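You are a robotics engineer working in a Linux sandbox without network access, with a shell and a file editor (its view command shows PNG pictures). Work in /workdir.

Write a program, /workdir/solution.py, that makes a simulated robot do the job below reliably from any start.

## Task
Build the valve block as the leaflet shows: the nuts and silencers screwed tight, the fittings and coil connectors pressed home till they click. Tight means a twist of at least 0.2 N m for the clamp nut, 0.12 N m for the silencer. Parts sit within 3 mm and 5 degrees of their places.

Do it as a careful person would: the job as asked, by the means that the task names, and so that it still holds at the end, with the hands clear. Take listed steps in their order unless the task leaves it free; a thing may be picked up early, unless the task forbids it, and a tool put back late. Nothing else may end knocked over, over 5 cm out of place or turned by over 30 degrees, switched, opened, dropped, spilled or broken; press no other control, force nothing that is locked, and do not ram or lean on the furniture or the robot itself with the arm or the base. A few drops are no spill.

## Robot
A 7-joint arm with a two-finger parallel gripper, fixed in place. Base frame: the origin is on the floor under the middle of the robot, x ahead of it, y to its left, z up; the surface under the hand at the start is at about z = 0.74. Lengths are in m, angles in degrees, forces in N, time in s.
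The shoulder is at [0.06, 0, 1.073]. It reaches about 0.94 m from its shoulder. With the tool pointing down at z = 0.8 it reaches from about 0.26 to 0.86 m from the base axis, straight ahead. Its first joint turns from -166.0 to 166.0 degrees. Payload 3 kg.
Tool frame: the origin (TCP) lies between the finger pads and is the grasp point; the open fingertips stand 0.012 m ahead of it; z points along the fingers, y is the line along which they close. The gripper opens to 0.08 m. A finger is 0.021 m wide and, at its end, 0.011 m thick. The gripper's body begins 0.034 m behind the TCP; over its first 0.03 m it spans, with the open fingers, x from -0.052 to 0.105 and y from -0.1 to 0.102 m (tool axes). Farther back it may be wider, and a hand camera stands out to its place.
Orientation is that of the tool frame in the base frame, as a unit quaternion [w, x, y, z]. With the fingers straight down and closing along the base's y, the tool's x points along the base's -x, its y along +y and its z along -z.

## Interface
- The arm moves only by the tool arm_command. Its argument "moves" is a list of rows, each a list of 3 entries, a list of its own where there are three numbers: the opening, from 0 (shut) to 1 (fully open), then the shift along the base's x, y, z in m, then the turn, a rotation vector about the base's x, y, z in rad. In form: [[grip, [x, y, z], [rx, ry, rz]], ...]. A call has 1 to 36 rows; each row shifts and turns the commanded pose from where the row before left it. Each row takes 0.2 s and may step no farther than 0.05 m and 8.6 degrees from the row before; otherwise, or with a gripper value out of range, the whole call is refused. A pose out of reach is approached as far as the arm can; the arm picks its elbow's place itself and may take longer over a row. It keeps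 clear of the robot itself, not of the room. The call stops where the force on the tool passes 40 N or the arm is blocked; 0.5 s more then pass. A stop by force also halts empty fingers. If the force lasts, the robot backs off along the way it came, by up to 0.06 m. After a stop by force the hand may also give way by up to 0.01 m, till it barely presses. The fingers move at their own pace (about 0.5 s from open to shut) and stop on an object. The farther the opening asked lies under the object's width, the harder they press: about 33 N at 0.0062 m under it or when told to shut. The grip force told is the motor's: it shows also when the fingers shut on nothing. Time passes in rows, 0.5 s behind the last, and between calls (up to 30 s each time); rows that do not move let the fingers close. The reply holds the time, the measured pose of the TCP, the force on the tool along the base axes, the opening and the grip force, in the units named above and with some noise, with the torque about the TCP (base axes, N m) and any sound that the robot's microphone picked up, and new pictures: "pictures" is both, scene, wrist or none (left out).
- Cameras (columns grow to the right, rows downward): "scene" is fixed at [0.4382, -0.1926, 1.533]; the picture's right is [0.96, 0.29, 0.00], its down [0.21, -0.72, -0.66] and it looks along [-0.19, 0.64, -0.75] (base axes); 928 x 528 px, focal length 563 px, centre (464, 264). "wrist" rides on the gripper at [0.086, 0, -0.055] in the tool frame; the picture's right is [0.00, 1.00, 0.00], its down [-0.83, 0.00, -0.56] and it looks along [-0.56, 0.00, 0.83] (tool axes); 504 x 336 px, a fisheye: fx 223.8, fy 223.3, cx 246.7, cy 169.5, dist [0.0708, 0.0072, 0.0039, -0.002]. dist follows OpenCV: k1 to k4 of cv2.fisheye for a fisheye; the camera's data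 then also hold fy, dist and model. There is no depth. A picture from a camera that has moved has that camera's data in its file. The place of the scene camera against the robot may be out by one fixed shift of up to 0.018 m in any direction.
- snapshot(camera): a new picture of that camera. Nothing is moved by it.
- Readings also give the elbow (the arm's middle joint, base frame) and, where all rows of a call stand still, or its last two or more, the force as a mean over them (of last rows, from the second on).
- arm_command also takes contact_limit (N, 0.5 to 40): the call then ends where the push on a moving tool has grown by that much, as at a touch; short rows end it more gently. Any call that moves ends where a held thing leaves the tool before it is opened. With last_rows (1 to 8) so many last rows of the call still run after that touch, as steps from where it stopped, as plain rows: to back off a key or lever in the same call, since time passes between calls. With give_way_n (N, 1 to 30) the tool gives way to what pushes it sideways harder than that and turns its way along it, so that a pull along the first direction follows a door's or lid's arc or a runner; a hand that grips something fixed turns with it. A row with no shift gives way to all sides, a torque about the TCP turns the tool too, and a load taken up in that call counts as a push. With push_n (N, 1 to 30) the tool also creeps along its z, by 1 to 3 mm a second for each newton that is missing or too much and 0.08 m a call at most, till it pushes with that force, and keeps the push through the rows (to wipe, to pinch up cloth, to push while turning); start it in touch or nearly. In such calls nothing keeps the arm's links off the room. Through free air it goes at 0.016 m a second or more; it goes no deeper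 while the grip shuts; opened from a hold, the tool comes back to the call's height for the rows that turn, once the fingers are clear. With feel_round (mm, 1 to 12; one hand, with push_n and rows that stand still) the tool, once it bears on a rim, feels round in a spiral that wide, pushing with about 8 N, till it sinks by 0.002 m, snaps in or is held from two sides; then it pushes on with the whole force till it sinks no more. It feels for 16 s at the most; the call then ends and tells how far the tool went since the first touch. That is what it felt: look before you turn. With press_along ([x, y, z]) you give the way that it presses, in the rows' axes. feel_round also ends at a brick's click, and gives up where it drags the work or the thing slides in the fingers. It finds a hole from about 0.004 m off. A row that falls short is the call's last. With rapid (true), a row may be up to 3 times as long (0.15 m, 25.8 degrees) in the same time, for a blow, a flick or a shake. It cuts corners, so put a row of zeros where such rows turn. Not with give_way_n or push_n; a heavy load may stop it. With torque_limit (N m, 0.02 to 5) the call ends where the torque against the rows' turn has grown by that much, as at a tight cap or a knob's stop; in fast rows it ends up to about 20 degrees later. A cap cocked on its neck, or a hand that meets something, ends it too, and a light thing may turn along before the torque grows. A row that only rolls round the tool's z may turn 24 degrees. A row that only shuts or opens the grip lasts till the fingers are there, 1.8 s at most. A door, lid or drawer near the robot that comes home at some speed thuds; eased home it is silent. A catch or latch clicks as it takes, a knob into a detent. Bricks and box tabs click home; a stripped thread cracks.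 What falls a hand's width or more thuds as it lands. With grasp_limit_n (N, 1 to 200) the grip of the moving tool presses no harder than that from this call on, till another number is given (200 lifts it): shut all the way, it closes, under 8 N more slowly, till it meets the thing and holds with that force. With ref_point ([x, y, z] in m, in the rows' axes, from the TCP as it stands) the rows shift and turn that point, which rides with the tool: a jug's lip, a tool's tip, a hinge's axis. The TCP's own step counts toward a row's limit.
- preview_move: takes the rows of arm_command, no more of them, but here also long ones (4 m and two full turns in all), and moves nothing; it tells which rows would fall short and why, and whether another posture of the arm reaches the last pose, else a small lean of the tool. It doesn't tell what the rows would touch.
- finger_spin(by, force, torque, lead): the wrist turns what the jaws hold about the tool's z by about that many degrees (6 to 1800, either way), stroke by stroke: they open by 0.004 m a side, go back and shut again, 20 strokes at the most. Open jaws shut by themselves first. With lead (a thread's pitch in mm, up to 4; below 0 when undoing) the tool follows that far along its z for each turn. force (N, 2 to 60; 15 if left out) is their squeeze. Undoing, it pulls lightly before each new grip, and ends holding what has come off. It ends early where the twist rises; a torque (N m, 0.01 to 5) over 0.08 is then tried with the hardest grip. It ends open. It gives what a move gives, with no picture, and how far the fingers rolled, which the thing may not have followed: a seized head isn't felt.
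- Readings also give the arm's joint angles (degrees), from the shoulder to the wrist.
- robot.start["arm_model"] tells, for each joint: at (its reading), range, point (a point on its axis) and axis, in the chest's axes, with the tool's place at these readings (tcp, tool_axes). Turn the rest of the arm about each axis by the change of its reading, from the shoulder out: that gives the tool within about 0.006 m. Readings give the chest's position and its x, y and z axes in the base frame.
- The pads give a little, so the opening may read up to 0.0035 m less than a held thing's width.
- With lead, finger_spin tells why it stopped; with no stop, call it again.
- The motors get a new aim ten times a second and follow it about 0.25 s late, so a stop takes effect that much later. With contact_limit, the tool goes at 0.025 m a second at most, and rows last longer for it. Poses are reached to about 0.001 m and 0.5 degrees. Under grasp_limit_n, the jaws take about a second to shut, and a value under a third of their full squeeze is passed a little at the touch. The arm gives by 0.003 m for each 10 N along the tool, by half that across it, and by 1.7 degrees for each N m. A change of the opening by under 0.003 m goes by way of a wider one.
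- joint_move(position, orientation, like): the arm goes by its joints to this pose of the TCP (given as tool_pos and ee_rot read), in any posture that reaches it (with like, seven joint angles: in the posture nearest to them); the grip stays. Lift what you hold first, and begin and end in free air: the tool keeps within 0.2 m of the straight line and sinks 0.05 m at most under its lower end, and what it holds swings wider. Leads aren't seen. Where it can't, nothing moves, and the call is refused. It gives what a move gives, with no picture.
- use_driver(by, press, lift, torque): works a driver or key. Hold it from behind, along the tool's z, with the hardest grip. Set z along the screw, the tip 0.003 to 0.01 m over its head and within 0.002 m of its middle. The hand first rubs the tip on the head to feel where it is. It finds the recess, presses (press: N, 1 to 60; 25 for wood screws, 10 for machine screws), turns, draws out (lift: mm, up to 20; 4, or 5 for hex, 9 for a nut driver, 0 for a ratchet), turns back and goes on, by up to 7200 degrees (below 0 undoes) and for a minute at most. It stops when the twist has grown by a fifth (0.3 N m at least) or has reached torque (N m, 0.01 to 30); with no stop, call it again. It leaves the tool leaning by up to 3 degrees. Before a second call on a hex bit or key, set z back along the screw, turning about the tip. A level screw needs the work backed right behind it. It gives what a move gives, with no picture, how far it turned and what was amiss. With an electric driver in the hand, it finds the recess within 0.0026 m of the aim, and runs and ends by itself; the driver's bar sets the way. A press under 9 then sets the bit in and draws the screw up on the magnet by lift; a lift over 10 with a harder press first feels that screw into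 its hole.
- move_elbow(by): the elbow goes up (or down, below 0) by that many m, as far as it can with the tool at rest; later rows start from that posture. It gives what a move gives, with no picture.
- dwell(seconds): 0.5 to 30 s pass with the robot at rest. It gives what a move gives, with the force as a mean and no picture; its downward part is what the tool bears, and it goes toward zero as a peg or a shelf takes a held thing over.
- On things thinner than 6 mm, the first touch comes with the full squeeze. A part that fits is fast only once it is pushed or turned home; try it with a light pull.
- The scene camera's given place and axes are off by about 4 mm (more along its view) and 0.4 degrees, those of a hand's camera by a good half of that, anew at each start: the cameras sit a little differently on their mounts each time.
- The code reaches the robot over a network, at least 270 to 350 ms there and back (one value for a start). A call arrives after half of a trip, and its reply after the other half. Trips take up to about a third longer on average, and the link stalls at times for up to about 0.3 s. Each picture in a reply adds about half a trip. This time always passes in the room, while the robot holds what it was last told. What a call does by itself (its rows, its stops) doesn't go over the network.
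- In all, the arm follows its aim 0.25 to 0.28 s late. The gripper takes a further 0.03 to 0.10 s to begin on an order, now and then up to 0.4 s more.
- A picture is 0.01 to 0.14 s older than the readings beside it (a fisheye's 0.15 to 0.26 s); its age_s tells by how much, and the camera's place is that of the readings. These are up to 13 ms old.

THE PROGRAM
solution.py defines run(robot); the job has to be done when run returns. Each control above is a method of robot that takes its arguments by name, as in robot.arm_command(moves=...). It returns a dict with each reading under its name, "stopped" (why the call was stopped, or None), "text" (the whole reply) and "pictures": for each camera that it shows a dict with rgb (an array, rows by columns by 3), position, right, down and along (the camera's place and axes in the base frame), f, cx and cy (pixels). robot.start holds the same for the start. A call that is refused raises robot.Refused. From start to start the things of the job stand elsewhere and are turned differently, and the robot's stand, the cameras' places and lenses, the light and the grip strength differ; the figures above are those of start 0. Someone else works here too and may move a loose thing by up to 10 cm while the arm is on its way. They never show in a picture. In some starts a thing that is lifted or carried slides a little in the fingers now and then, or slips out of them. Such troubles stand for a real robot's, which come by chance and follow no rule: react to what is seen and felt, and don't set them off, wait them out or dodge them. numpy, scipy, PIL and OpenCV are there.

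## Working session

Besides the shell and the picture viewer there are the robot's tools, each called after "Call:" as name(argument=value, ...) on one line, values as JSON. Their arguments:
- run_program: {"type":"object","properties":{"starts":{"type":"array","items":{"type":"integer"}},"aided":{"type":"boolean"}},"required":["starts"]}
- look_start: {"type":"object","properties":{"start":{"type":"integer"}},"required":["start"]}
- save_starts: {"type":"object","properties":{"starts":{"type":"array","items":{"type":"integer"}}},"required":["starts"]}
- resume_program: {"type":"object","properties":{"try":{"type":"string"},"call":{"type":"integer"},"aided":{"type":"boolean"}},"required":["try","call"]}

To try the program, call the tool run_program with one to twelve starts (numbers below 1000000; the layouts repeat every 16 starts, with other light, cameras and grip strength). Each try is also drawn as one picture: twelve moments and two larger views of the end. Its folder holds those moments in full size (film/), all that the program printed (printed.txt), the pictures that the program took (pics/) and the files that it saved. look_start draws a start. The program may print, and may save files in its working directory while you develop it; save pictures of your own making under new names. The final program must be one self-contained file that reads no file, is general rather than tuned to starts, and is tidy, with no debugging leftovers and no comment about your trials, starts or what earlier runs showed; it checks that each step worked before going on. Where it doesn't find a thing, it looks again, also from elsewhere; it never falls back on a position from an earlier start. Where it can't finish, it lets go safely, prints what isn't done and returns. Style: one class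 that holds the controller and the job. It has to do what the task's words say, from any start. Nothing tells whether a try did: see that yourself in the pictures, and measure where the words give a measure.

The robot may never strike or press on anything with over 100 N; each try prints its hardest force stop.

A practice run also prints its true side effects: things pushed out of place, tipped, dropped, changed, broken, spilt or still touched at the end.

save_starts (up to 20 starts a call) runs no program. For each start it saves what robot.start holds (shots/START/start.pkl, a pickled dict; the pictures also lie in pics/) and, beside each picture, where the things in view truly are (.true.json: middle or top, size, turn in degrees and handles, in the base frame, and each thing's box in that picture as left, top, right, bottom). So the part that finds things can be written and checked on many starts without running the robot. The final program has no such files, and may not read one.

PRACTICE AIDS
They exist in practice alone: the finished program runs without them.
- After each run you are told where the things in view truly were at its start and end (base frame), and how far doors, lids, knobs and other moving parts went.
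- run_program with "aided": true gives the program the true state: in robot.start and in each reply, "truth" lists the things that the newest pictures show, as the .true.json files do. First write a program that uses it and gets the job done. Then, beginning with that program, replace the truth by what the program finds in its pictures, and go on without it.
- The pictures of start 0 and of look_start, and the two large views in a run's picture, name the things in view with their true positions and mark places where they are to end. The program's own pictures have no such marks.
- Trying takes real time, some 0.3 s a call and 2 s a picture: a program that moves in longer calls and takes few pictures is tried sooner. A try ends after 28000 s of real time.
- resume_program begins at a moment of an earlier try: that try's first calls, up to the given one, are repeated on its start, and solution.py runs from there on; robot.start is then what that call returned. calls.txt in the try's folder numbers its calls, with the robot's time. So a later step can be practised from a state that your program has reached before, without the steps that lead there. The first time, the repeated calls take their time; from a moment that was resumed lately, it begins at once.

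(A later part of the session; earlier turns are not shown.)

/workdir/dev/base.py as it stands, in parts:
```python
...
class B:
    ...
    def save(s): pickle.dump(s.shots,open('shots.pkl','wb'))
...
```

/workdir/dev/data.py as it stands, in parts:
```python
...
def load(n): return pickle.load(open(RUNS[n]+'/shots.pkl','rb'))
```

View /workdir/runs/042_start502/film.png

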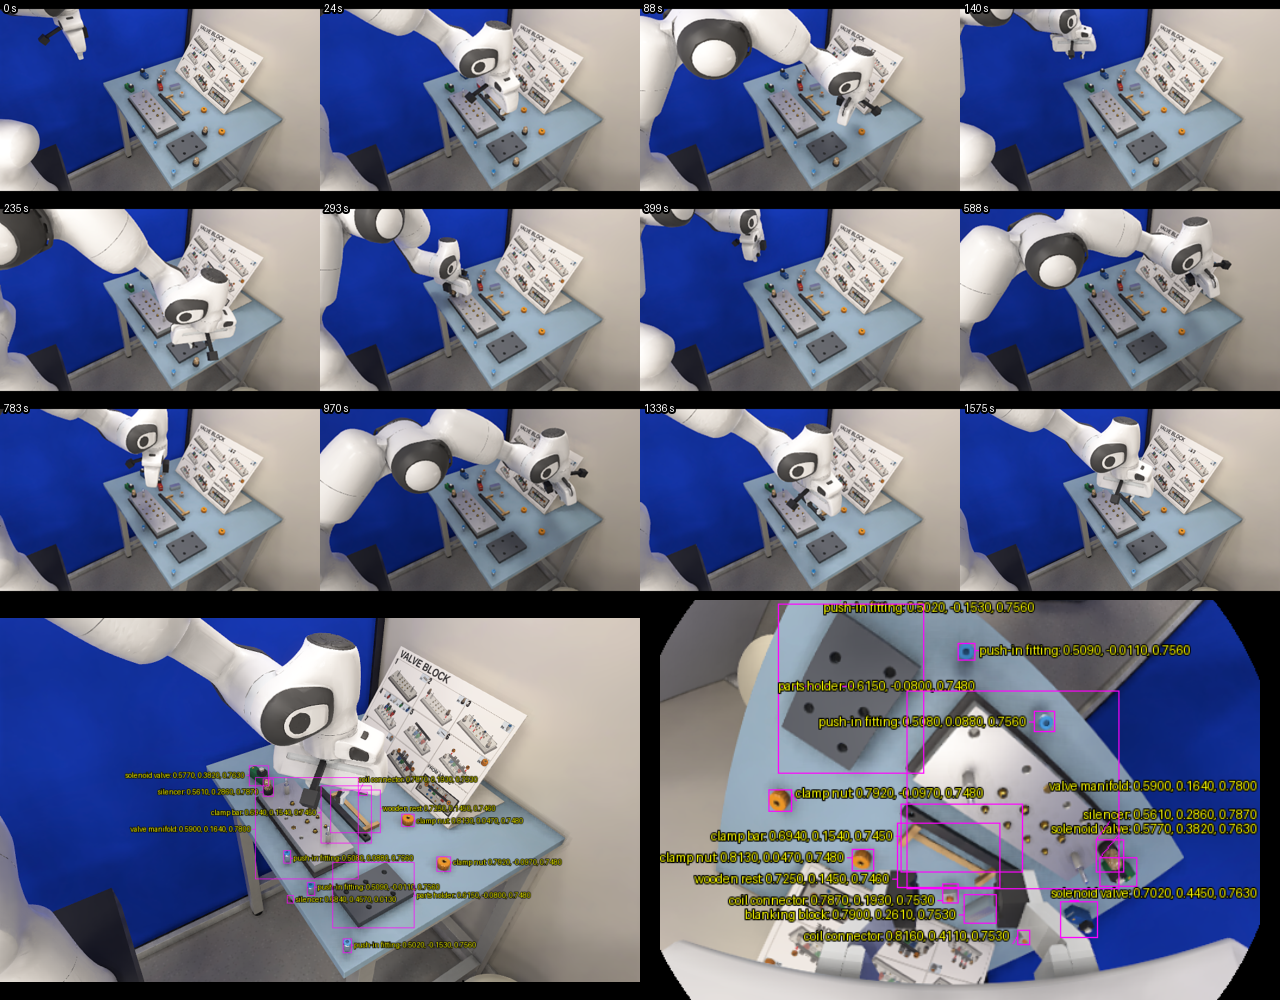

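View /workdir/runs/042_start503/film.png

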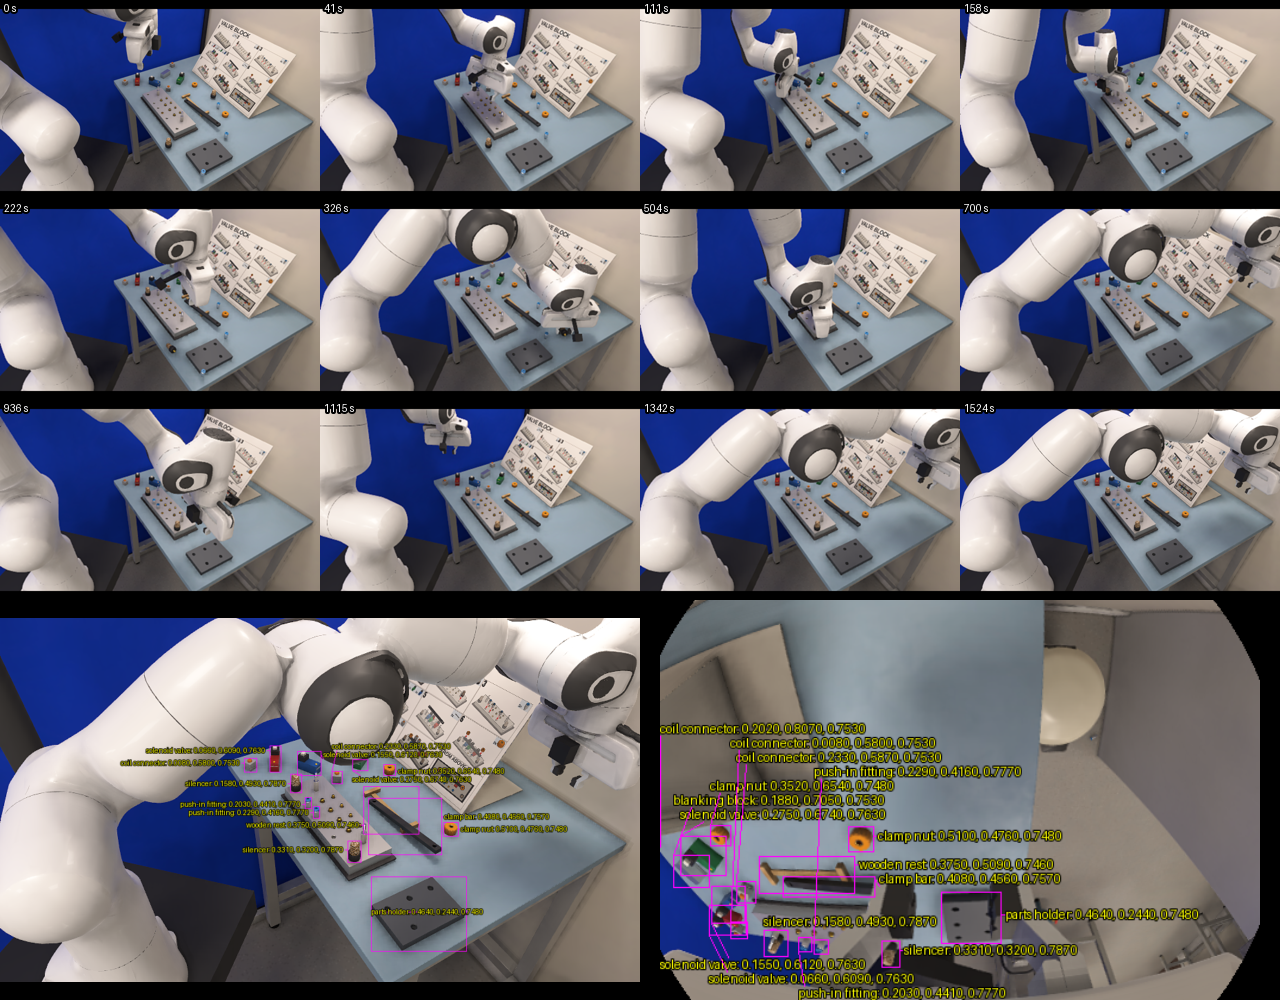

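```bash
cd /workdir; cat src/f_arm.py; sed -n 1,330p src/h_job.py
```

```text
# The arm

def tool_pose(reading):
    pose = shift(*np.multiply(reading['tool_pos'], 1000) - TABLE_HEIGHT * Z)
    pose[:3, :3] = Rotation.from_quat(np.roll(reading['ee_rot'], -1)).as_matrix()
    return pose


def make_arm(start):
    """The arm's joints at the start, their useful ranges, and points that enclose its wrist and its column."""
    model = start['arm_model']
    pivots = (np.array(model['point']) + start['chest position']) * 1000 - TABLE_HEIGHT * Z
    axes, limits = unit(np.array(model['axis'])), np.array(model['range'])
    limits[1, 0] += 43  # the upper arm is never swung far back
    limits[3] += 26, 3  # the elbow is straight well before one limit, and works close to the other
    balls = pivots[5], pivots[5] + 75 * axes[5], pivots[6] - 90 * axes[6], pivots[6] - 150 * axes[6]
    return Record(rest=np.array(model['at']), limits=limits, pivots=pivots, axes=axes, tool=tool_pose(start),
                  wrist=np.concatenate([middle + 58 * SIGHTS for middle in balls]),
                  column=[rod('unknown', 115, 0, pivots[0, 2] + 70, *pivots[0, :2])])


def links(arm, joints):
    """How each link has moved since the start, for each set of joint angles."""
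    turns = (joints - arm.rest)[..., None] * arm.axes
    moves = motion(np.concatenate([0 * turns, turns], -1))
    moves[..., :3, 3] = arm.pivots - np.einsum('njab,jb->nja', moves[..., :3, :3], arm.pivots)
    for joint in range(1, 7):
        moves[:, joint] = moves[:, joint - 1] @ moves[:, joint]
    return moves


def tools_at(arm, joints):
    return links(arm, joints)[:, 6] @ arm.tool


def solve(arm, tools, joints, kept=None, free_roll=True):
    """Joint angles near the given ones for the tool poses, and which are reached.

    One joint may be kept as it is, and the last may be free to roll past its limits.
    """
    joints, busy = joints + np.zeros((len(tools), 7)), np.ones(len(tools), bool)
    lowest, highest = (arm.limits + (5.5, -5.5)).T
    if free_roll:
        lowest[6], highest[6] = -np.inf, np.inf
    ease = np.where(np.arange(7) == kept, 0, (1, 1, 0.25, 1, 1, 1, 1))
    for _ in range(20):
        angles = joints[busy]
        moves = links(arm, angles)
        reached = moves[:, 6] @ arm.tool
        miss = np.c_[(tools[busy] - reached)[:, :3, 3], 300 * np.radians(spin(reached, tools[busy]))]
        axes = (moves[..., :3, :3] @ arm.axes[..., None])[..., 0]
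        levers = reached[:, None, :3, 3] - (moves @ shift(*arm.pivots.T))[..., :3, 3]
        effects = ease[:, None] * np.concatenate([np.cross(axes, levers), 300 * axes], 2)
        for _ in range(2):
            step = np.linalg.solve(effects @ effects.swapaxes(1, 2) + 50 * np.eye(7), effects @ miss[..., None])
            effects *= np.where(step < 0, (angles > lowest)[..., None], (angles < highest)[..., None])
        step = ease * step[..., 0] / np.maximum(1, abs(step).max(1) / 0.5)
        joints[busy] = (angles + np.degrees(step)).clip(lowest, highest)
        busy[busy] = length(miss) > 1
        if not busy.any():
            break
    return joints, ~busy


def strain(arm, joints):
    """A cost that grows toward the joints' limits."""
    margins = np.minimum(joints - arm.limits[:, 0], arm.limits[:, 1] - joints)
    costs = 3 * ((1 - margins / 25).clip(0) ** 2).sum(1) + (joints[:, 4] / 70) ** 2
    return np.where(margins.min(1) > 5, costs + abs(joints[:, 6] - arm.limits[6].mean()) / 300, np.inf)


# Keeping clear

CELL = 1.5
MAX_LEAN = 52
TRAVEL_HEIGHT = 140  # every goal has to be in reach from this height on down
POSTURES = (  # joint angles to start from, the joint that is kept, and a cost
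    ((0, 25, 0, 120, 0, 45, 0), 2, 0),
    ((0, 25, 0, 120, 0, -15, 0), 2, 1),
    ((-30, 25, 30, 120, 0, 25, 0), 2, 2.5),
    ((30, 25, -30, 120, 0, 25, 0), 2, 2.5),
    ((-65, -30, 85, 165, 70, 30, -45), 4, 6))
DETOURS = ([], [(1, 0)], [(0, 0.35)], [(2, 0.35)], [(1, 0.5)], [(0, 0.35), (2, 0.35)],
           [(0, 0.35), (1, 0.5), (2, 0.35)], [(0, 0.9), (2, 0.9)])
MARGINS = 1.5, 3, 4.5, 7.5, 12
ROOM_COSTS = np.array([np.inf, 12, 4, 1.5, 0.5, 0])


def make_ground(table, obstacles):
    """Height map round the table, grown by each margin, and how much bare table there is round each cell."""
    border = round(150 / CELL)
    frame = shift(table.width / 2 + border * CELL, border * CELL) @ inv(table.pose)
    heights = np.zeros((round(table.depth / CELL) + 2 * border, round(table.width / CELL) + 2 * border), np.float32)
    for solids, pose in obstacles:
        local = frame @ pose
        for body in solids:
            corners = apply(local, body.corners)[:, 1::-1] / CELL
            low, high = np.int32([corners.min(0), corners.max(0) + 2]).clip(0, heights.shape)
            window = slice(low[0], high[0]), slice(low[1], high[1])
            rows, columns = np.mgrid[window]
            eyes = apply(inv(local), np.dstack([columns * CELL, rows * CELL, np.full(rows.shape, 1000)]))
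            heights[window] = np.maximum(heights[window], 1000 - entry(body, eyes, -local[None, 2:3, :3]))
    layers = []
    for margin in MARGINS:
        disc = np.uint8(np.hypot(*np.mgrid[-8:9, -8:9]) < margin / CELL + 0.5)
        layers.append(cv2.dilate(heights + (heights > 0) * np.float32(max(0.6 * margin - 1.5, 0)), disc) + 1.5)
    bare = np.pad(np.uint8(heights == 0)[border:-border, border:-border], border)
    return Record(frame=frame, size=heights.shape, layers=np.reshape(layers, (len(MARGINS), -1)),
                  space=CELL * cv2.distanceTransform(bare, cv2.DIST_L2, 5).ravel())


def cells(ground, poses, points):
    """Map cells and heights of points that are carried to each of the poses."""
    local = np.float32(ground.frame @ poses)
    across, along, height = np.moveaxis(local[..., :3, :3] @ np.float32(points.T) + local[..., :3, 3:], -2, 0)
    rows, columns = np.int32(along / CELL + 0.5), np.int32(across / CELL + 0.5)
    return rows.clip(0, ground.size[0] - 1) * ground.size[1] + columns.clip(0, ground.size[1] - 1), height


def room(ground, poses, points):
    """For each pose, how many of the margins all the points keep."""
    index, height = cells(ground, poses, points)
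    near = np.nonzero(height < ground.layers[-1].take(index))
    kept = np.full(len(poses), len(MARGINS))
    np.minimum.at(kept, near[0], (height[near] > ground.layers[:, index[near]]).sum(0))
    return kept


@lru_cache(64)
def hand_points(narrow, wide):
    """Points on the hand as its fingers go from one opening to another, too close in front to let a stud through."""
    fingers, body = hand_solids(narrow)[:4] + hand_solids(wide)[:4], hand_solids(wide)[5:]
    eyes = np.mgrid[-55:110:5.0, -110:110:5, 0:1].reshape(3, -1).T
    depths = np.min([entry(piece, eyes, -Z[None]) for piece in body], 0)
    front = eyes[depths < np.inf] - np.outer(depths[depths < np.inf], Z)
    return np.float32(np.r_[edge_points(fingers, 3).points, face_points(fingers, 1000).points,
                            edge_points(body, 6).points, face_points(body, 1500).points, front])


def lean_costs(downness, limit):
    lean = np.degrees(np.arccos(downness.clip(-1, 1)))
    return np.where(lean < limit, (lean / 20) ** 2 + 0.6 * (lean > 7), np.inf)


def raised(poses, height):
    return shift(z=(height - poses[..., 2, 3]).clip(0)) @ poses


def postures(arm, ground, tools):
    """The best joint angles for each tool pose, which is to be reached from above, and their costs."""
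    wrist = tools[:, :3, 3] - 200 * tools[:, :3, 2] - arm.pivots[0]
    bearing = np.degrees(np.arctan2(wrist[:, 1], wrist[:, 0]))
    yaw = np.degrees(np.arctan2(-tools[:, 0, 1] - tools[:, 1, 0], tools[:, 1, 1] - tools[:, 0, 0]))
    headings = np.c_[bearing, np.zeros((len(tools), 5)), bearing - yaw]
    best, costs, middle = np.zeros((len(tools), 7)), np.full(len(tools), np.inf), arm.limits[6].mean()
    for guess, kept, penalty in POSTURES:
        rows = np.flatnonzero((costs > penalty + 1) & (length(wrist) < (810 if kept == 2 else 360)))
        if len(rows):
            low, reached = solve(arm, tools[rows], headings[rows] + guess, kept)
            low[:, 6] = (low[:, 6] - middle + 180) % 360 - 180 + middle
            high, also_reached = solve(arm, raised(tools[rows], TRAVEL_HEIGHT), low)
            cost = penalty + sum(strain(arm, joints) + ROOM_COSTS[room(ground, links(arm, joints)[:, 5], arm.wrist)]
                                 for joints in (low, high)) / 2
            better = reached & also_reached & (cost < costs[rows])
            better &= (abs(high - low)[:, 3:].max(1) < 50) & (abs(low[:, 4]) < 100)
            best[rows[better]], costs[rows[better]] = low[better], cost[better]
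    return best, costs


def usual_posture(arm, ground, tool):
    joints, costs = postures(arm, ground, tool[None])
    if costs[0] == np.inf:
        raise RuntimeError('a goal is out of reach')
    return joints[0]


def rate(arm, ground, tools, hands, extras=0.0, lean=MAX_LEAN, cap=np.inf):
    """Costs of the likeliest tool poses, a row of them for each hand.

    They are infinite where the hand touches something, is out of reach or would cost more than the cap.
    """
    costs = lean_costs(-tools[..., 2, 2], lean) + extras
    for row, poses, points in zip(costs, tools, hands):
        uphill = np.float32(poses[row < cap, 2])
        row[row < cap] += np.where((uphill[:, :3] @ points.T).min(1) + uphill[:, 3] > 1.5, 0, np.inf)
        row[np.argsort(row)[80:]] = np.inf
        row[row < cap] += ROOM_COSTS[room(ground, poses[row < cap], points)]
    costs[costs < cap] += postures(arm, ground, tools[costs < cap])[1]
    return np.where(costs < cap, costs, np.inf)


def is_clear(arm, ground, one, other, points, floor, wanted):
    """Whether the arm can swing between two postures, be it on the joints' curve or with the tool going straight."""
    moves = links(arm, np.linspace(one, other, 3 + int(abs(other - one).sum() / 2)))
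    curve = shift(z=-10) @ moves[:, 6] @ arm.tool
    chord = shift(*(np.linspace(curve[0], curve[-1], len(curve)) - curve)[:, :3, 3].T) @ curve
    return (curve[:, 2, 3].min() > floor and room(ground, moves[:, 5], arm.wrist).min() > 0
            and all(room(ground, path, points).min() >= wanted for path in (curve, chord)))


def plan_route(arm, ground, ends, end_joints, lowest, points, hub, detours):
    """Low tool poses and their joint angles, by which the arm can swing from above one end to above the other.

    A detour stops at the start (0), halfway (1) or at the goal (2), each drawn by some share toward a hub.
    """
    guide_joints = np.linspace(*end_joints, 3)
    guides = np.array([ends[0], tools_at(arm, guide_joints)[1], ends[1]])
    guides[1, :3, 3] = ends[:, :3, 3].mean(0)
    heights = [lowest] + [height for height in (60, 80, 100, 115, 130, 150, 180, 220, 280) if height > lowest]
    ways = sorted(product(heights, detours), key=lambda way: way[0] + 45 * len(way[1]))
    for wanted, (height, detour) in product((max(room(ground, raised(ends, 500), points).min(), 1), 1), ways):
        stops = (0, 0), *detour, (2, 0)
        tools = np.array([shift(*pull * (hub - guides[stop, :3, 3])[:2]) @ guides[stop] for stop, pull in stops])
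        tools = raised(tools, height)
        joints, reached = solve(arm, tools, guide_joints[[stop for stop, _ in stops]], free_roll=False)
        if (reached[1:].all() and strain(arm, joints[1:]).max() < np.inf
                and all(is_clear(arm, ground, *leg, points, height - 50, wanted) for leg in zip(joints, joints[1:]))):
            return tools, joints
    raise RuntimeError('no clear way for the hand')


def legs(arm, tools, joints, most_roll):
    """The stops of a route after its start, with more between them where a leaning hand would roll too far at once."""
    for stop in range(1, len(tools)):
        roll = abs(joints[stop, 6] - joints[stop - 1, 6]) * (tools[stop - 1:stop + 1, 2, 2].max() > -0.98)
        between = np.linspace(joints[stop - 1], joints[stop], 2 + int(roll / most_roll))[1:-1]
        yield from zip(tools_at(arm, between), between)
        yield tools[stop], joints[stop]


class ValveBlockJob:
    """The controller and the job. A RuntimeError stands for a mishap, after which the table is looked over anew."""

    def __init__(self, robot):
        self.robot, self.now, self.mishaps = robot, robot.start, (RuntimeError, robot.Refused)
        self.aim, self.opening = self.tool, 1000 * self.now['width']
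        self.arm = make_arm(robot.start)
        self.chance = np.random.default_rng(0)
        self.mount, self.table, self.voids = np.eye(4), None, []
        self.held, self.grasp, self.first_grasp = None, None, None
        self.width, self.dangling, self.clicked = 0.0, False, False
        self.seats, self.step, self.setbacks, self.tries_to_clear = make_seats(), 1, 0, 0
        kinds = make_handlings()
        self.things = [Record(name=name, shape=shape, kind=kinds.get(name), pose=None, seat=None, failures=[])
                       for name, shape in make_shapes().items()
                       for _ in range(max(1, sum(seat.name == name for seat in self.seats)))]
        self.leaflet, self.manifold, self.holder = self.things[:3]

    # Moving

    @property
    def tool(self):
        return tool_pose(self.now)

    @property
    def joints(self):
        return np.array(self.now['joint angles'])

    @property
    def twisted(self):
        return abs(self.joints[2]) > 60

    @property
    def hub(self):
        """A place on the table over which the arm has room to all sides."""
        return apply(self.table.pose, 100 * Y)

    def call(self, control, **arguments):
        """Works a control and returns why it stopped, if it did."""
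        self.now = getattr(self.robot, control)(**arguments)
        heard = str(self.now.get('heard'))
        self.clicked = (self.clicked or 'snap' in heard or 'click' in heard) and 'pop' not in heard
        if self.held:
            self.check_hold()
        return self.now['stopped']

    def check_hold(self):
        """Notices by the opening when the held part is gone, or has slid down and hangs by a narrower piece."""
        part, width = self.held, 1000 * self.now['width']
        if width < 3:
            self.held, self.aim, self.opening = None, self.tool, RELEASE_GAP
            raise RuntimeError(f'the {part.name} slipped out of the fingers')
        if width < self.width - 6:
            self.aim, self.width = self.tool, width
            self.take(part, self.grasp @ inv(self.tool) @ shift(z=12) @ self.tool, dangling=True)
            raise RuntimeError(f'the {part.name} slid down in the fingers')

    def glide(self, goal, speed=120.0, turning=40.0, least_rows=1, **limits):
        """Moves the tool along a straight line and returns whether one of the given limits stopped it."""
        way, swing = goal[:3, 3] - self.aim[:3, 3], spin(self.aim, goal)
        rows = max(least_rows, int(np.ceil(max(length(way) / speed, length(swing) / turning) / 0.2)))
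        row = [min(self.opening / 80, 1.0), (way / rows / 1000).tolist(), np.radians(swing / rows).tolist()]
        for first in range(0, rows, 36):
            stopped = self.call('arm_command', moves=[row] * min(36, rows - first), **limits)
            if stopped:
                break
        lag = self.tool[:3, 3] - goal[:3, 3]
        if 'push_n' in limits:
            self.aim = self.tool if stopped else shift(z=lag[2] - GIVE * self.now['force'][2]) @ goal
        elif stopped and 'contact_limit' in limits:
            share = 1 + way @ lag / (way @ way + 1e-6)
            self.aim = stepped(self.aim, share * way, np.clip(share, 0, 1) * swing)
        elif stopped or length(lag) > 15:
            self.aim = self.tool
            raise RuntimeError(stopped or 'the arm fell short')
        else:
            self.aim = goal
        return bool(stopped)

    def creep(self, goal, speed=25.0, force=4.0):
        """Moves the tool gently where nothing should be in the way."""
        if self.glide(goal, speed, contact_limit=force) and length(self.aim[:3, 3] - goal[:3, 3]) > 2:
            raise RuntimeError('the hand met something')

    def grip(self, opening):
        self.opening = opening
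        self.glide(self.aim)

    def swing(self, goal, joints):
        """Moves the arm by its joints and returns whether it had a way there."""
        position = (goal[:3, 3] + TABLE_HEIGHT * Z) / 1000
        orientation = np.roll(Rotation.from_matrix(goal[:3, :3]).as_quat(), 1)
        try:
            stopped = self.call('joint_move', position=position.tolist(), orientation=orientation.tolist(),
                                like=joints.tolist())
        except self.robot.Refused:
            return False
        self.aim = self.tool if stopped else goal
        if stopped:
            raise RuntimeError(stopped)
        return True

    def go(self, goal, above=0.0, opening=None):
        """Takes the hand up, across and down to a height above a goal, clear of all that is known."""
        if self.held:
            points = np.r_[releasing_hand(self.width), apply(inv(self.grasp), self.held.shape.edges.points)]
        else:
            points = hand_points(round(self.opening), round(self.opening))
        ground, stop = self.ground(), shift(z=above) @ goal
        last = usual_posture(self.arm, ground, goal)
        for extra, detours in (0, DETOURS), (30, DETOURS[-3:]), (60, DETOURS[-1:]):
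            lowest = max(min(self.aim[2, 3], TRAVEL_HEIGHT), stop[2, 3]) + extra
            tools, joints = plan_route(self.arm, ground, np.array([self.aim, goal]), np.array([self.joints, last]),
                                       lowest, points, self.hub, detours)
            if tools[0, 2, 3] > self.aim[2, 3] + 1:
                self.glide(tools[0])
            if all(self.swing(*leg) for leg in legs(self.arm, tools, joints, 60 if self.held else 360)):
                break
        else:
            raise RuntimeError('the arm finds no way')
        if opening not in (None, self.opening) or self.aim[2, 3] > stop[2, 3] + 1:
            self.opening = self.opening if opening is None else opening
            self.glide(stop, 80)

    def feel(self):
        """The mean upward force on the tool."""
        self.call('dwell', seconds=1)
        return self.now['force'][2]

    def push(self, force, **feeling):
        """Presses down till the force is borne or a click is heard."""
        for _ in range(4):
            stopped = self.glide(self.aim, least_rows=6, push_n=force, press_along=[0, 0, -1], **feeling)
            if stopped or self.clicked or self.now['force'][2] > 0.6 * force:
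                return

    def roll(self, degrees, way=np.zeros(3), pace=23, **limits):
        """Rolls the tool about its own axis, by the pace in each row, and returns how far it got."""
        rows, before, swing = int(abs(degrees) // pace) + 1, self.tool, self.aim[:3, 2] * degrees
        row = [self.opening / 80, (way / rows / 1000).tolist(), np.radians(swing / rows).tolist()]
        if self.call('arm_command', moves=[row] * rows, **limits):
            self.aim = self.tool
            if not limits:
                raise RuntimeError(self.now['stopped'])
            return (spin(self.tool, before)[2] + 10) % 360 - 10
        self.aim = stepped(self.aim, way, swing)
        if 'push_n' in limits:
            self.aim[2, 3] = self.tool[2, 3] - GIVE * limits['push_n']
        return degrees

    def ease_off(self):
        if self.now['force'][2] > 2:
            self.glide(shift(z=GIVE * self.now['force'][2]) @ self.aim, 10)

    def let_go(self):
        """Takes the push off, opens the fingers a little and draws them up clear."""
        self.held = None
        self.ease_off()
        self.grip(self.width + RELEASE_GAP)
        self.glide(shift(z=25) @ self.aim, 30)

    # Knowing where things are

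    def scenery(self, *left_out):
        """Solids and pose of each thing whose place is known."""
        for thing in self.things:
            if thing.seat:
                thing.pose = self.manifold.pose @ thing.seat.place
        if self.held:
            self.held.pose = self.tool @ inv(self.grasp)
        return [(thing.shape.solids, thing.pose) for thing in self.things
                if thing.pose is not None and not any(thing is other for other in left_out)]

    def ground(self, *left_out, step=0):
        """The map of what the hand must keep clear of, with the seats up to a step of the leaflet filled."""
        solids = {thing.name: thing.shape.solids for thing in self.things}
        coming = [(solids[seat.name], self.manifold.pose @ seat.place) for seat in self.seats
                  if seat.step <= step and not seat.part]
        fixed = [(self.table.walls, self.table.pose), (self.arm.column, np.eye(4))]
        if self.leaflet.pose is not None:
            fixed.append((self.leaflet.shape.solids, self.leaflet.pose @ shift(y=-8)))
        return make_ground(self.table, fixed + self.scenery(self.held, *left_out) + coming)

    def loose_parts(self):
        return [thing for thing in self.things if thing.kind and not thing.seat and thing.pose is not None]

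    def expect(self, views, *left_out):
        for view in views:
            expect(view, [(self.table.solids, self.table.pose)] + self.scenery(*left_out))

    def look(self):
        view = make_view(self.robot.snapshot(camera='wrist')['pictures']['wrist'], self.mount)
        view.masks = [(hand_solids(round(1000 * self.now['width']))[:5], self.tool)]
        self.expect([view])
        read_colours(view, view.expected == SHADE['table'])
        return view

    def look_from(self, tools):
        """Views from those of the tool poses that can be reached."""
        ground, hand = self.ground(), hand_points(80, 80)
        costs = rate(self.arm, ground, np.array([tools]), [hand])[0]
        views = []
        for tool in np.array(tools)[costs < 10]:
            self.go(tool)
            views.append(self.look())
        return views

    def look_at(self, point, distance, last_view, *left_out):
        """A view of a point from a side where nothing hides it, and well away from the last view."""
        tools = down(*point, np.arange(0, 360, 20), [[0], [20], [40]]).reshape(-1, 4, 4) @ shift(z=-distance)
        eyes = apply(tools, apply(inv(self.tool), last_view.pose[:3, 3]))
        costs = rate(self.arm, self.ground(), tools[None], [hand_points(80, 80)])[0]
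        costs += length(spin(self.aim, tools)) / 40 + 20 * (1 - length(eyes - last_view.pose[:3, 3]) / 110).clip(0)
        for solids, pose in self.scenery(*left_out):
            costs += 10 * ~in_sight(solids, apply(inv(pose), point + 0 * eyes), apply(inv(pose), eyes))
        return self.look_from([tools[costs.argmin()]])

    def refit(self, thing, views, reach=1.5):
        """Corrects a thing's place on the table, and returns whether the views bear it out."""
        self.expect(views, thing)
        spread = slides(thing.shape, reach) * [1, 1, 0, 0, 0, 1]
        match = settle(thing.shape, thing.pose[None], views, spread, self.chance)
        if match.quality > thing.shape.doubt and match.seen > 0.15:
            thing.pose = untwisted(thing.shape, match.pose, thing.pose)
            return True
        return False

    def refit_manifold(self, view):
        """Follows the manifold as it creeps, by its own edges and those of the parts that are done."""
        done = [seat for seat in self.seats if seat.done]
        solids = self.manifold.shape.solids + [solid(body.colour, apply(seat.place, body.corners))
                                               for seat in done for body in seat.part.shape.solids]
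        block = Record(solids=solids, edges=edge_points(solids, 3), middle=self.manifold.shape.middle)
        for reach in 0, 3:
            if reach and not self.refit(self.manifold, [view], reach):
                raise RuntimeError('the manifold is not where it was')
            self.expect([view], self.manifold, *(seat.part for seat in done))
            self.manifold.pose, _, share = align(block, self.manifold.pose, [view], (1.5, 1.5, 0, 0, 0, 0.6),
                                                 spans=(6, 4, 3, 2, 1.5))
            if share > 0.52:
                return

    def refit_held(self, view, trusted=True):
        """Corrects the grasp by how the held part is seen: much as it was taken, or slid between the fingers."""
        part, taken = self.held, self.tool @ inv(self.first_grasp)
        self.expect([view], part)
        snug, slid = (settle(part.shape, taken[None], [view], np.array(spread), self.chance, self.tool)
                      for spread in ((0.4, 0.2, 1.5, 0.2, 0.5, 0.2), (2, 0.3, 4, 0.5, 7, 0.5)))
        has_slid = slid.quality > max((1.2 if trusted else 1) * snug.quality, part.shape.doubt)
        self.grasp = inv(untwisted(part.shape, (slid if has_slid else snug).pose, taken)) @ self.tool
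        if has_slid:
            self.first_grasp = self.grasp

    def find(self, thing, views):
        """Searches the views for a thing, on the table or lying loose in a seat, and enters it in them."""
        matches = search(thing.shape, views, self.table, self.scenery(thing) + self.voids, self.chance)
        matches += [self.in_seat(thing.shape, seat, views, thing.kind.rest)
                    for seat in self.open_seats(thing) if seat.step <= self.step]
        matches = [match for match in matches if match.quality > thing.shape.doubt and match.seen > 0.3]
        if matches:
            thing.pose = max(matches, key=lambda match: match.merit).pose
            for view in views:
                paint(view, thing.shape.solids, thing.pose)

    def find_manifold(self, views):
        """Searches the views for the manifold, whatever is seated on it."""
        block = self.manifold, *(seat.part for seat in self.seats)
        self.expect(views, *block)
        matches = search(self.manifold.shape, views, self.table, self.scenery(*block), self.chance)
        best = max(matches, key=lambda match: match.merit, default=None)
        if best and best.quality > 0.7 * self.manifold.shape.doubt:
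            self.manifold.pose = best.pose

    def overview(self, spread=0.0):
        """Views of the whole table; with a spread, from places and directions that differ at random."""
        places = [(0, 115, 90), (-0.24, 115, 90), (-0.21, 245, 115), (0.28, 245, 70), (0.24, 115, 90)]
        places = places + spread * self.chance.uniform(-1, 1, (5, 3)) * (0.17, 70, 60)
        return self.look_from([self.table.pose @ down(x * self.table.width, y, 215, yaw) for x, y, yaw in places])

    def corner_views(self, last_view):
        corners = np.array(list(product((-0.38, 0.38), (0.12, 0.72), [20]))) * (self.table.width, self.table.depth, 1)
        return [view for corner in apply(self.table.pose, corners) for view in self.look_at(corner, 170, last_view)]

    def survey(self, views):
        """Finds everything afresh, and looks again from elsewhere while something is missing."""
        for attempt in range(3):
            if attempt:
                views = views[-5:] + (self.corner_views(views[-1]) if attempt == 1 else self.overview(1.0))
            moved = not self.refit(self.manifold, views)
            for thing in self.things[2:]:
                if not thing.seat and thing is not self.held:
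                    thing.pose = None
            if moved:
                self.find_manifold(views)
            self.expect(views)
            for thing in self.things:
                if thing.pose is None:
                    self.find(thing, views)
            self.voids = []
            if all(thing.pose is not None for thing in self.things):
                return

    def come_over_table(self):
        """Finds the table in the scene camera's picture and brings the arm over it with the elbow on top.

        A twisted shoulder unwinds as the elbow rises, if the hand is far enough out for the upper arm to lean forward.
        """
        view = make_view(self.robot.snapshot(camera='scene')['pictures']['scene'])
        self.table = find_table([view], [pale_blue(view)], self.arm.pivots[0])
        far_out = apply(inv(self.table.pose), self.arm.pivots[0])[1] + 620
        goal = self.table.pose @ down(0, far_out if self.twisted else 115, 280, 90)
        for _ in range(5):
            roll = self.arm.limits[6].mean() - self.joints[6] if self.twisted else 0
            try:
                self.glide(shift(*(goal - self.aim)[:3, 3]) @ self.aim @ turn(Z, np.clip(roll, -60, 60)))
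            except RuntimeError:
                self.aim = self.tool
            if length((goal - self.aim)[:3, 3]) < 20 and not self.twisted:
                return
            self.call('move_elbow', by=0.3)
        stops = np.linspace(self.joints, usual_posture(self.arm, self.ground(), goal), 5)[1:]
        if not all(map(self.swing, raised(tools_at(self.arm, stops), 200), stops)):
            raise RuntimeError('the arm does not come over the table')

    def get_bearings(self):
        """Finds the manifold, calibrates the hand's camera on it, then measures the table and finds the parts."""
        self.mount, self.manifold.pose = np.eye(4), None
        for attempt in range(4):
```

```bash
cd /workdir; sed -n 330,620p src/h_job.py
```

```text
        for attempt in range(4):
            views = self.overview(min(attempt + 0.3 * self.setbacks, 1))
            self.leaflet.pose = None
            self.expect(views)
            self.find(self.leaflet, views)
            self.find(self.manifold, views)
            if self.manifold.pose is not None:
                break
        else:
            raise RuntimeError('the manifold is not in sight')
        x, y = self.manifold.pose[:2, 3] - self.arm.pivots[0, :2]
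        frame = shift(*self.manifold.pose[:3, 3]) @ turn(Z, np.degrees(np.arctan2(y, x)))
        close = self.look_from([frame @ down(*place) for place in (
            (0, -30, 120, -85), (30, 0, 120, 0), (60, 0, 130, 0, -25), (-30, 0, 130, 0, 25), (0, 30, 120, 85))])
        self.expect(views + close, self.manifold)
        self.manifold.pose, self.mount, share = align(
            self.manifold.shape, self.manifold.pose, views + close, (10, 10, 0, 0, 0, 2),
            spans=(12, 8, 6, 4, 3, 2, 1.5, 1.5), mount=(4, 4, 4, 0.5, 0.5, 0.5))
        if share < 0.5:
            raise RuntimeError('the views of the manifold do not agree')
        for view in views:
            view.pose = view.given @ self.mount
        masks = [(view.fit[SHADE['table']].reshape(view.rim.shape) > 0.6) & (view.depth > 150) for view in views]
        self.table = find_table(views, masks, self.arm.pivots[0])
        self.refit(self.leaflet, views, 5)
        self.survey(views)

    def inspect(self, part, tool, opening):
        """Looks closely at how a part lies."""
        self.go(tool, max(100 - tool[2, 3], 60), opening)
        views = [self.look()]
        self.expect(views, part)
        match = identify(part.shape, part.pose, views, self.chance)
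        if not stands(match.pose) or not stands(part.pose):
            for _ in range(2):
                views += self.look_at(apply(part.pose, part.shape.middle), 100, views[-1], part)
            self.expect(views, part)
            match = identify(part.shape, part.pose, views, self.chance)
        if match.quality < part.shape.doubt or match.seen < 0.4:
            self.voids.append((part.shape.solids, part.pose))
            raise RuntimeError(f'the {part.name} is not where it was')
        part.pose = untwisted(part.shape, match.pose, part.pose)

    # Choosing what to do

    def open_seats(self, part):
        return [seat for seat in self.seats if seat.name == part.name and not seat.part]

    def seat_poses(self, part):
        places = np.array([seat.place for seat in self.open_seats(part)])
        return (self.manifold.pose @ places[:, None] @ part.kind.twins).reshape(-1, 4, 4)

    def parking_places(self, part, ground):
        """Poses to let a part go at, the poses it then takes, and their costs."""
        places = list(table_places(self.arm, ground, self.table, part))
        if not part.kind.steady and self.holder.pose is not None:
            places += holder_places(ground, self.holder, part)
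        return map(np.array, zip(*places))

    def plan_seating(self, part, pose, ground, cap=np.inf):
        plan = plan_move(self.arm, ground, part, pose, self.seat_poses(part), lean=part.kind.lean, cap=cap)
        plan.seats = plan.cost < np.inf and plan.square
        return plan

    def plan_parking(self, part, ground, cap):
        releases, _, costs = self.parking_places(part, ground)
        plan = plan_move(self.arm, ground, part, part.pose, releases, costs + 12, cap=cap)
        plan.seats = False
        return plan

    def plan(self, part, *left_out, cap=np.inf):
        """How to take a part: straight to its seat if it is due and that goes well, else to an open place."""
        ground, due = self.ground(part, *left_out), self.open_seats(part)[0].step == self.step
        seating = self.plan_seating(part, part.pose, ground, cap if due else 0)
        if seating.cost < 22:
            return seating
        return min(seating, self.plan_parking(part, ground, min(seating.cost, cap)), key=lambda plan: plan.cost)

    def will_be_shut_in(self, part):
        """Whether the parts of the present step, once seated, would hinder the hand at a later one."""
        if self.open_seats(part)[0].step <= self.step or length(part.pose[:2, 3] - self.manifold.pose[:2, 3]) > 260:
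            return False
        now, later = (self.ground(*self.loose_parts(), step=step) for step in (0, self.step))
        cost = plan_move(self.arm, now, part, part.pose).cost
        return cost < np.inf and plan_move(self.arm, later, part, part.pose, cap=cost + 7).cost == np.inf

    def choose(self):
        """The part to move next: the easiest that is due, or else a neighbour that is in the way of one."""
        due = [part for part in self.loose_parts() if self.open_seats(part)[0].step == self.step]
        if not due:
            raise RuntimeError('a part is missing')
        for cap in 12, np.inf:
            best = min((self.plan(part, cap=cap) for part in due), key=lambda plan: plan.cost)
            if best.cost < np.inf:
                return best
        for part, other in product(due, self.loose_parts()):
            near = length(apply(part.pose, part.shape.corners) - other.pose[:3, 3]).min() < 130
            if near and other is not part and self.plan(part, other).cost < np.inf:
                plan = self.plan(other)
                if plan.cost < np.inf:
                    return plan
        return best

    # Handling parts

    def take(self, part, grasp, dangling=False):
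        self.held, self.grasp, self.first_grasp, self.dangling = part, grasp, grasp, dangling

    def pick(self, plan):
        """Takes a part as planned, aiming by a last picture."""
        part = plan.part
        part.failures.append(plan.start @ plan.approach)
        self.go(plan.start @ plan.approach, 30, plan.opening)
        part.pose = plan.start
        if not self.refit(part, [self.look()]) or length(part.pose[:3, 3] - plan.start[:3, 3]) > 6:
            raise RuntimeError(f'the {part.name} is not where it was')
        goal, self.width = part.pose @ plan.approach, plan.width
        self.glide(shift(z=24) @ goal, 25)
        self.creep(goal)
        self.grip(0)
        if not -4.5 < 1000 * self.now['width'] - plan.width < (2 if plan.square else 9):
            self.grip(plan.opening)
            raise RuntimeError(f'the fingers did not close squarely on the {part.name}')
        error = inv(goal) @ self.tool
        self.take(part, plan.grasp @ shift(error[0, 3], 0, error[2, 3]))
        if self.glide(shift(z=12) @ self.aim, 25, contact_limit=10):
            for seat in self.open_seats(part):
                if length((self.manifold.pose @ seat.place - part.pose)[:3, 3]) < 3 + part.kind.rest:
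                    return self.leave_in(seat)
            self.let_go()
            raise RuntimeError(f'the {part.name} is caught')
        part.failures.pop()

    def choose_place(self):
        """Where the held part is let go, how high above that the hand is sure to be clear, and how it then lies."""
        part, ground = self.held, self.ground()
        releases, ends, extras = self.parking_places(part, ground)
        later, hand = self.ground(step=self.open_seats(part)[0].step - 1), releasing_hand(self.width)
        options = []
        for spare, penalty in (0, 0), (2, 14), (6, 30), (15, 60):
            costs = rate(self.arm, ground, (shift(z=spare) @ releases @ self.grasp)[None], [hand], extras + penalty)[0]
            for index in np.argsort(costs)[:10]:
                if costs[index] < min(options, default=(np.inf,))[0] - 6:
                    seating = min(self.plan_seating(part, ends[index], later, 30).cost, 30)
                    options.append((costs[index] + seating, spare, index))
        if not options:
            raise RuntimeError(f'no place to set the {part.name} down')
        _, spare, index = min(options)
        return releases[index], spare, ends[index]

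    def park(self):
        """Sets the held part down at an open place from which it can be taken well."""
        part = self.held
        release, spare, end = self.choose_place()
        in_holder = apply(end, part.shape.corners)[:, 2].min() > 1
        self.go(shift(z=spare) @ release @ self.grasp, 25)
        view, before = self.look(), self.holder.pose
        if in_holder and self.refit(self.holder, [view], 3):
            release, end = self.holder.pose @ inv(before) @ [release, end]
        self.refit_held(view)
        target = shift(z=spare) @ release @ self.grasp
        if not self.glide(shift(z=12) @ target, 25, contact_limit=3):
            self.glide(shift(z=-5) @ target, 8, contact_limit=2)
        if in_holder and self.tool[2, 3] > target[2, 3] + 2.5:
            self.push(3, feel_round=3)
            if self.tool[2, 3] > target[2, 3] + 4:
                raise RuntimeError(f'the {part.name} does not go into the holder')
        self.width = max(self.width, 1000 * self.now['width'])
        if part.kind.topples and release[2, 2] < 0.5:
            self.topple()
        self.let_go()
        part.pose = end

    def topple(self):
        """Pushes the held part, which leans on its edge, over with one finger as the other gets out of its way."""
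        self.held, side = None, -np.sign(self.aim[2, 1]) * unit(self.aim[:2, 1])
        self.ease_off()
        for gap, along, up in (4, 3, 0.7), (4, 5, 0.7), (12, 5, 1.5), (12, 4, 0):
            self.opening = self.width + gap
            self.glide(shift(*along * side, up) @ self.aim, 8)

    def drag(self, part):
        """Draws a part that is too hemmed in to be grasped a little way over the table."""
        start, end = plan_drag(self.arm, self.ground(part), part, self.hub)
        self.go(start, 15, 0)
        self.glide(shift(z=-3) @ start, 8, contact_limit=2)
        self.push(3)
        self.glide(end @ inv(start) @ self.aim, 10, contact_limit=10)

    def holds_fast(self):
        """Tries what is between the fingers with a light pull."""
        before = self.aim
        self.glide(shift(z=GIVE * self.feel() + 1.8) @ self.aim, 5)
        fast = self.feel() < -2.5
        self.glide(before, 5)
        return fast

    def press_home(self, target):
        """Lowers the held part into its seat and presses it; returns whether it went in."""
        kind, self.clicked = self.held.kind, False
        sunk = target[2, 3] + kind.rest + min(4, 0.4 * (kind.entry - kind.rest))
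        if not self.glide(shift(z=kind.entry + 3) @ target, 15, contact_limit=4):
            self.glide(shift(z=-3) @ target, 7, contact_limit=4)
        self.push(kind.push)
        if self.tool[2, 3] > sunk and not self.clicked:
            self.push(kind.push, feel_round=3)
            self.push(kind.push)
        if self.tool[2, 3] < sunk and kind.clicks and not self.clicked:
            self.push(1.8 * kind.push)
            return self.clicked or self.holds_fast()
        return self.clicked or self.tool[2, 3] < sunk

    def leave_in(self, seat):
        """Lets go of the held part in a seat and looks whether it stays there."""
        part = self.held
        seat.part, seat.done, part.seat = part, not part.kind.thread, seat
        self.let_go()
        if seat.done:
            self.check_seated([seat], [self.look()])

    def insert(self):
        """Carries the held part to a seat and presses it in."""
        part, poses = self.held, self.seat_poses(self.held)
        costs = rate(self.arm, self.ground(), (poses @ self.grasp)[None], [releasing_hand(self.width)],
                     lean=part.kind.lean + 5)[0]
        if costs.min() == np.inf:
            return self.park()
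        seat = self.open_seats(part)[costs.argmin() // len(part.kind.twins)]
        place = inv(self.manifold.pose) @ poses[costs.argmin()]
        self.go(self.manifold.pose @ place @ self.grasp, max(95 - place[2, 3], 35))
        for attempt in range(4):
            view = self.look()
            self.refit_manifold(view)
            self.refit_held(view, trusted=attempt < 2)
            target = self.manifold.pose @ place @ self.grasp
            if attempt and self.press_home(target):
                return self.leave_in(seat)
            clear = shift(z=part.kind.entry + 14) @ target
            self.ease_off()
            if not attempt:
                self.glide(clear, 40, 20)
            elif self.glide(raised(self.aim, clear[2, 3]), 20, contact_limit=10):
                return self.leave_in(seat)
        self.park()
        raise RuntimeError(f'the {part.name} does not go in')

    def in_seat(self, shape, seat, views, slack):
        """How well the views show a part in a seat, or raised by up to some slack."""
        poses = shift(z=np.linspace(0, slack, 3)) @ self.manifold.pose @ seat.place
        return settle(shape, poses, views, np.r_[0.5, 0.5, 0.7, 0, 0, 0.5], self.chance)

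    def vacate(self, seat):
        seat.part.seat = None
        seat.part, seat.done = None, False

    def check_seated(self, seats, views):
        """Frees a seat whose part is not seen in it."""
        for seat in seats:
            part = seat.part
            self.expect(views, part)
            match = self.in_seat(part.shape, seat, views, 0 if seat.done else part.kind.rest)
            if match.seen > 0.45 and match.quality < 0.45 * part.shape.doubt:
                self.vacate(seat)
                raise RuntimeError(f'the {seat.name} is not in its seat')

    def screwing_arc(self, seat, width):
        """The tool pose from which the hand can roll farthest round a seat, and how far that is."""
        over = self.manifold.pose @ seat.place @ down(0, 0, seat.part.kind.thread.height, 0)
        ground, tools = self.ground(seat.part), over @ turn(Z, [0, 120, 240])
        joints, costs = postures(self.arm, ground, tools)
        off_middle = joints[costs.argmin(), 6] - self.arm.limits[6].mean()
        tools = tools[costs.argmin()] @ turn(Z, np.arange(-140, 141, 4) - off_middle)
        ends = np.flatnonzero(np.diff(np.r_[0, room(ground, tools, releasing_hand(width)) > 1, 0])).reshape(-1, 2)
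        if not len(ends):
            raise RuntimeError(f'no room to turn the {seat.name}')
        first, beyond = max(ends, key=np.ptp)
        spare = max(beyond - first - 60, 0) // 2
        return tools[first + spare], 4 * (beyond - first - 1 - 2 * spare)

    def tighten(self, thread, arc, twists):
        """Turns on in small steps, noting the twist after each, while it is there but not yet enough."""
        rolled = 0
        while rolled + STEP < arc and not is_tight(thread, twists):
            yielding = (0.12 * np.multiply(self.now['force'], (1, 1, 2))).clip(-0.6, 0.6)
            rolled += self.roll(STEP, yielding, pace=3)
            twists.append(self.now['torque'][2])
            if len(twists) > 4 and max(twists[-5:]) < 0.075:
                twists.clear()
                break
        return rolled
```

```bash
cd /workdir; python - <<'E'
from PIL import Image, ImageDraw
import glob, json
def sheet(files, out, cols=3, w=504,h=336):
    rows=(len(files)+cols-1)//cols
    S=Image.new('RGB',(cols*w,rows*h))
    for i,f in enumerate(files):
        im=Image.open(f).convert('RGB').resize((w,h)); ImageDraw.Draw(im).text((4,4),f.split('/')[-1],fill=(255,255,0))
        S.paste(im,((i%cols)*w,(i//cols)*h))
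    S.save(out)
d='runs/042_start502/pics/'
fs=sorted(glob.glob(d+'*wrist.png'))
print([f[-13:-10] for f in fs[:25]])
sel=[f for f in fs if 20<=int(f[-13:-10])<=50]
sheet(sel,'/tmp/s502.png')
for f in sel:
    j=json.load(open(f[:-3]+'json')); print(f[-13:], j.get('position'), j.get('along'))
E
sed -n 1,400p runs/042_start503/calls.txt | awk '$2>200 && $2<520' | tr '\n' ';'
```

```text
['000', '005', '007', '010', '012', '015', '019', '021', '025', '028', '031', '035', '039', '041', '049', '051', '054', '056', '058', '061', '063', '067', '069', '073', '075']
021_wrist.png [0.5369, 0.1489, 0.9146] [0.5356, 0.1656, -0.8281]
025_wrist.png [0.5514, 0.1533, 0.8829] [0.8215, 0.2573, -0.5089]
028_wrist.png [0.509, 0.1402, 0.956] [0.1549, 0.0465, -0.9869]
031_wrist.png [0.5989, 0.1102, 0.9143] [-0.119, 0.5515, -0.8256]
035_wrist.png [0.6518, -0.1141, 0.8955] [0.4618, 0.3201, -0.8272]
039_wrist.png [0.7646, -0.1397, 0.9184] [-0.2796, 0.4865, -0.8278]
041_wrist.png [0.6563, -0.1206, 0.9182] [0.4338, 0.3615, -0.8253]
049_wrist.png [0.5053, 0.2074, 1.0103] [0.5598, -0.0639, -0.8262]
97 200.2 s snapshot;98 202.4 s arm_command;99 203.8 s arm_command;100 204.9 s arm_command;101 206.9 s arm_command;102 209.3 s joint_move;103 209.6 s snapshot;104 212.2 s joint_move;105 212.6 s snapshot;106 215.6 s joint_move;107 215.9 s snapshot;108 218.3 s joint_move;109 218.6 s snapshot;110 221.9 s joint_move;111 222.2 s snapshot;112 245.9 s joint_move;113 247.4 s arm_command;114 247.7 s snapshot;115 250.1 s arm_command;116 253.0 s joint_move;117 253.4 s snapshot;118 257.5 s joint_move;119 257.8 s snapshot;120 261.5 s joint_move;121 263.1 s arm_command;122 263.4 s snapshot;123 265.1 s arm_command;124 266.9 s arm_command;125 268.1 s arm_command;126 269.6 s arm_command;127 272.7 s arm_command;128 275.3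 s joint_move;129 276.7 s arm_command;130 277.0 s snapshot;131 278.9 s arm_command;132 281.6 s arm_command;133 283.2 s arm_command;134 285.0 s arm_command;135 288.8 s arm_command;136 290.9 s joint_move;137 292.0 s arm_command;138 292.3 s snapshot;139 294.8 s arm_command;140 297.8 s joint_move;141 298.1 s snapshot;142 302.0 s joint_move;143 302.3 s snapshot;144 306.8 s joint_move;145 308.4 s arm_command;146 308.7 s snapshot;147 310.4 s arm_command;148 312.2 s arm_command;149 313.5 s arm_command;150 314.9 s arm_command;151 317.9 s arm_command;152 319.3 s joint_move;153 319.6 s snapshot;154 321.6 s arm_command;155 324.4 s arm_command;156 325.9 s arm_command;157 327.7 s arm_command;158 331.3 s arm_command;159 333.0 s joint_move;160 334.0 s arm_command;161 334.3 s snapshot;162 336.9 s arm_command;163 339.8 s joint_move;164 340.1 s snapshot;165 344.2 s joint_move;166 344.5 s snapshot;167 349.1 s joint_move;168 350.9 s arm_command;169 351.2 s snapshot;170 352.9 s arm_command;171 354.7 s arm_command;172 355.9 s arm_command;173 357.4 s arm_command;174 361.9 s arm_command;175 363.9 s joint_move;176 365.9 s joint_move;177 367.9 s joint_move;178 369.1 s arm_command;179 369.4 s snapshot;180 371.6 s arm_command;181 374.3 s arm_command;182 375.6 s arm_command;183 377.4 s arm_command;184 379.9 s arm_command;185 383.9 s joint_move;186 384.9 s arm_command;187 385.2 s snapshot;188 388.0 s arm_command;189 390.8 s joint_move;190 391.1 s snapshot;191 395.3 s joint_move;192 395.6 s snapshot;193 401.9 s joint_move;194 403.5 s arm_command;195 403.8 s snapshot;196 405.7 s arm_command;197 407.5 s arm_command;198 408.7 s arm_command;199 410.1 s arm_command;200 412.2 s arm_command;201 414.4 s joint_move;202 414.7 s snapshot;203 417.7 s arm_command;204 418.0 s snapshot;205 420.4 s arm_command;206 422.2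 s arm_command;207 424.3 s arm_command;208 425.4 s arm_command;209 426.6 s arm_command;210 428.5 s arm_command;211 430.1 s arm_command;212 431.7 s joint_move;213 433.1 s arm_command;214 433.5 s snapshot;215 436.7 s arm_command;216 437.9 s arm_command;217 440.3 s arm_command;218 441.5 s arm_command;219 443.5 s arm_command;220 444.8 s arm_command;221 447.2 s arm_command;222 448.7 s arm_command;223 450.8 s arm_command;224 452.4 s arm_command;225 455.2 s arm_command;226 456.7 s arm_command;227 458.7 s arm_command;228 459.9 s arm_command;229 462.7 s arm_command;230 464.2 s arm_command;231 466.3 s arm_command;232 467.5 s arm_command;233 470.0 s arm_command;234 472.1 s arm_command;235 474.1 s arm_command;236 475.3 s arm_command;237 478.0 s arm_command;238 479.2 s arm_command;239 481.2 s arm_command;240 482.5 s arm_command;241 484.9 s arm_command;242 486.6 s arm_command;243 488.6 s arm_command;244 489.9 s arm_command;245 492.6 s arm_command;246 493.9 s arm_command;247 495.9 s arm_command;248 497.1 s arm_command;249 499.5 s arm_command;250 501.0 s arm_command;251 502.4 s arm_command;252 503.6 s arm_command;253 505.4 s arm_command;254 514.6 s arm_command;255 517.5 s joint_move;256 519.0 s arm_command;257 519.4 s snapshot;
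```

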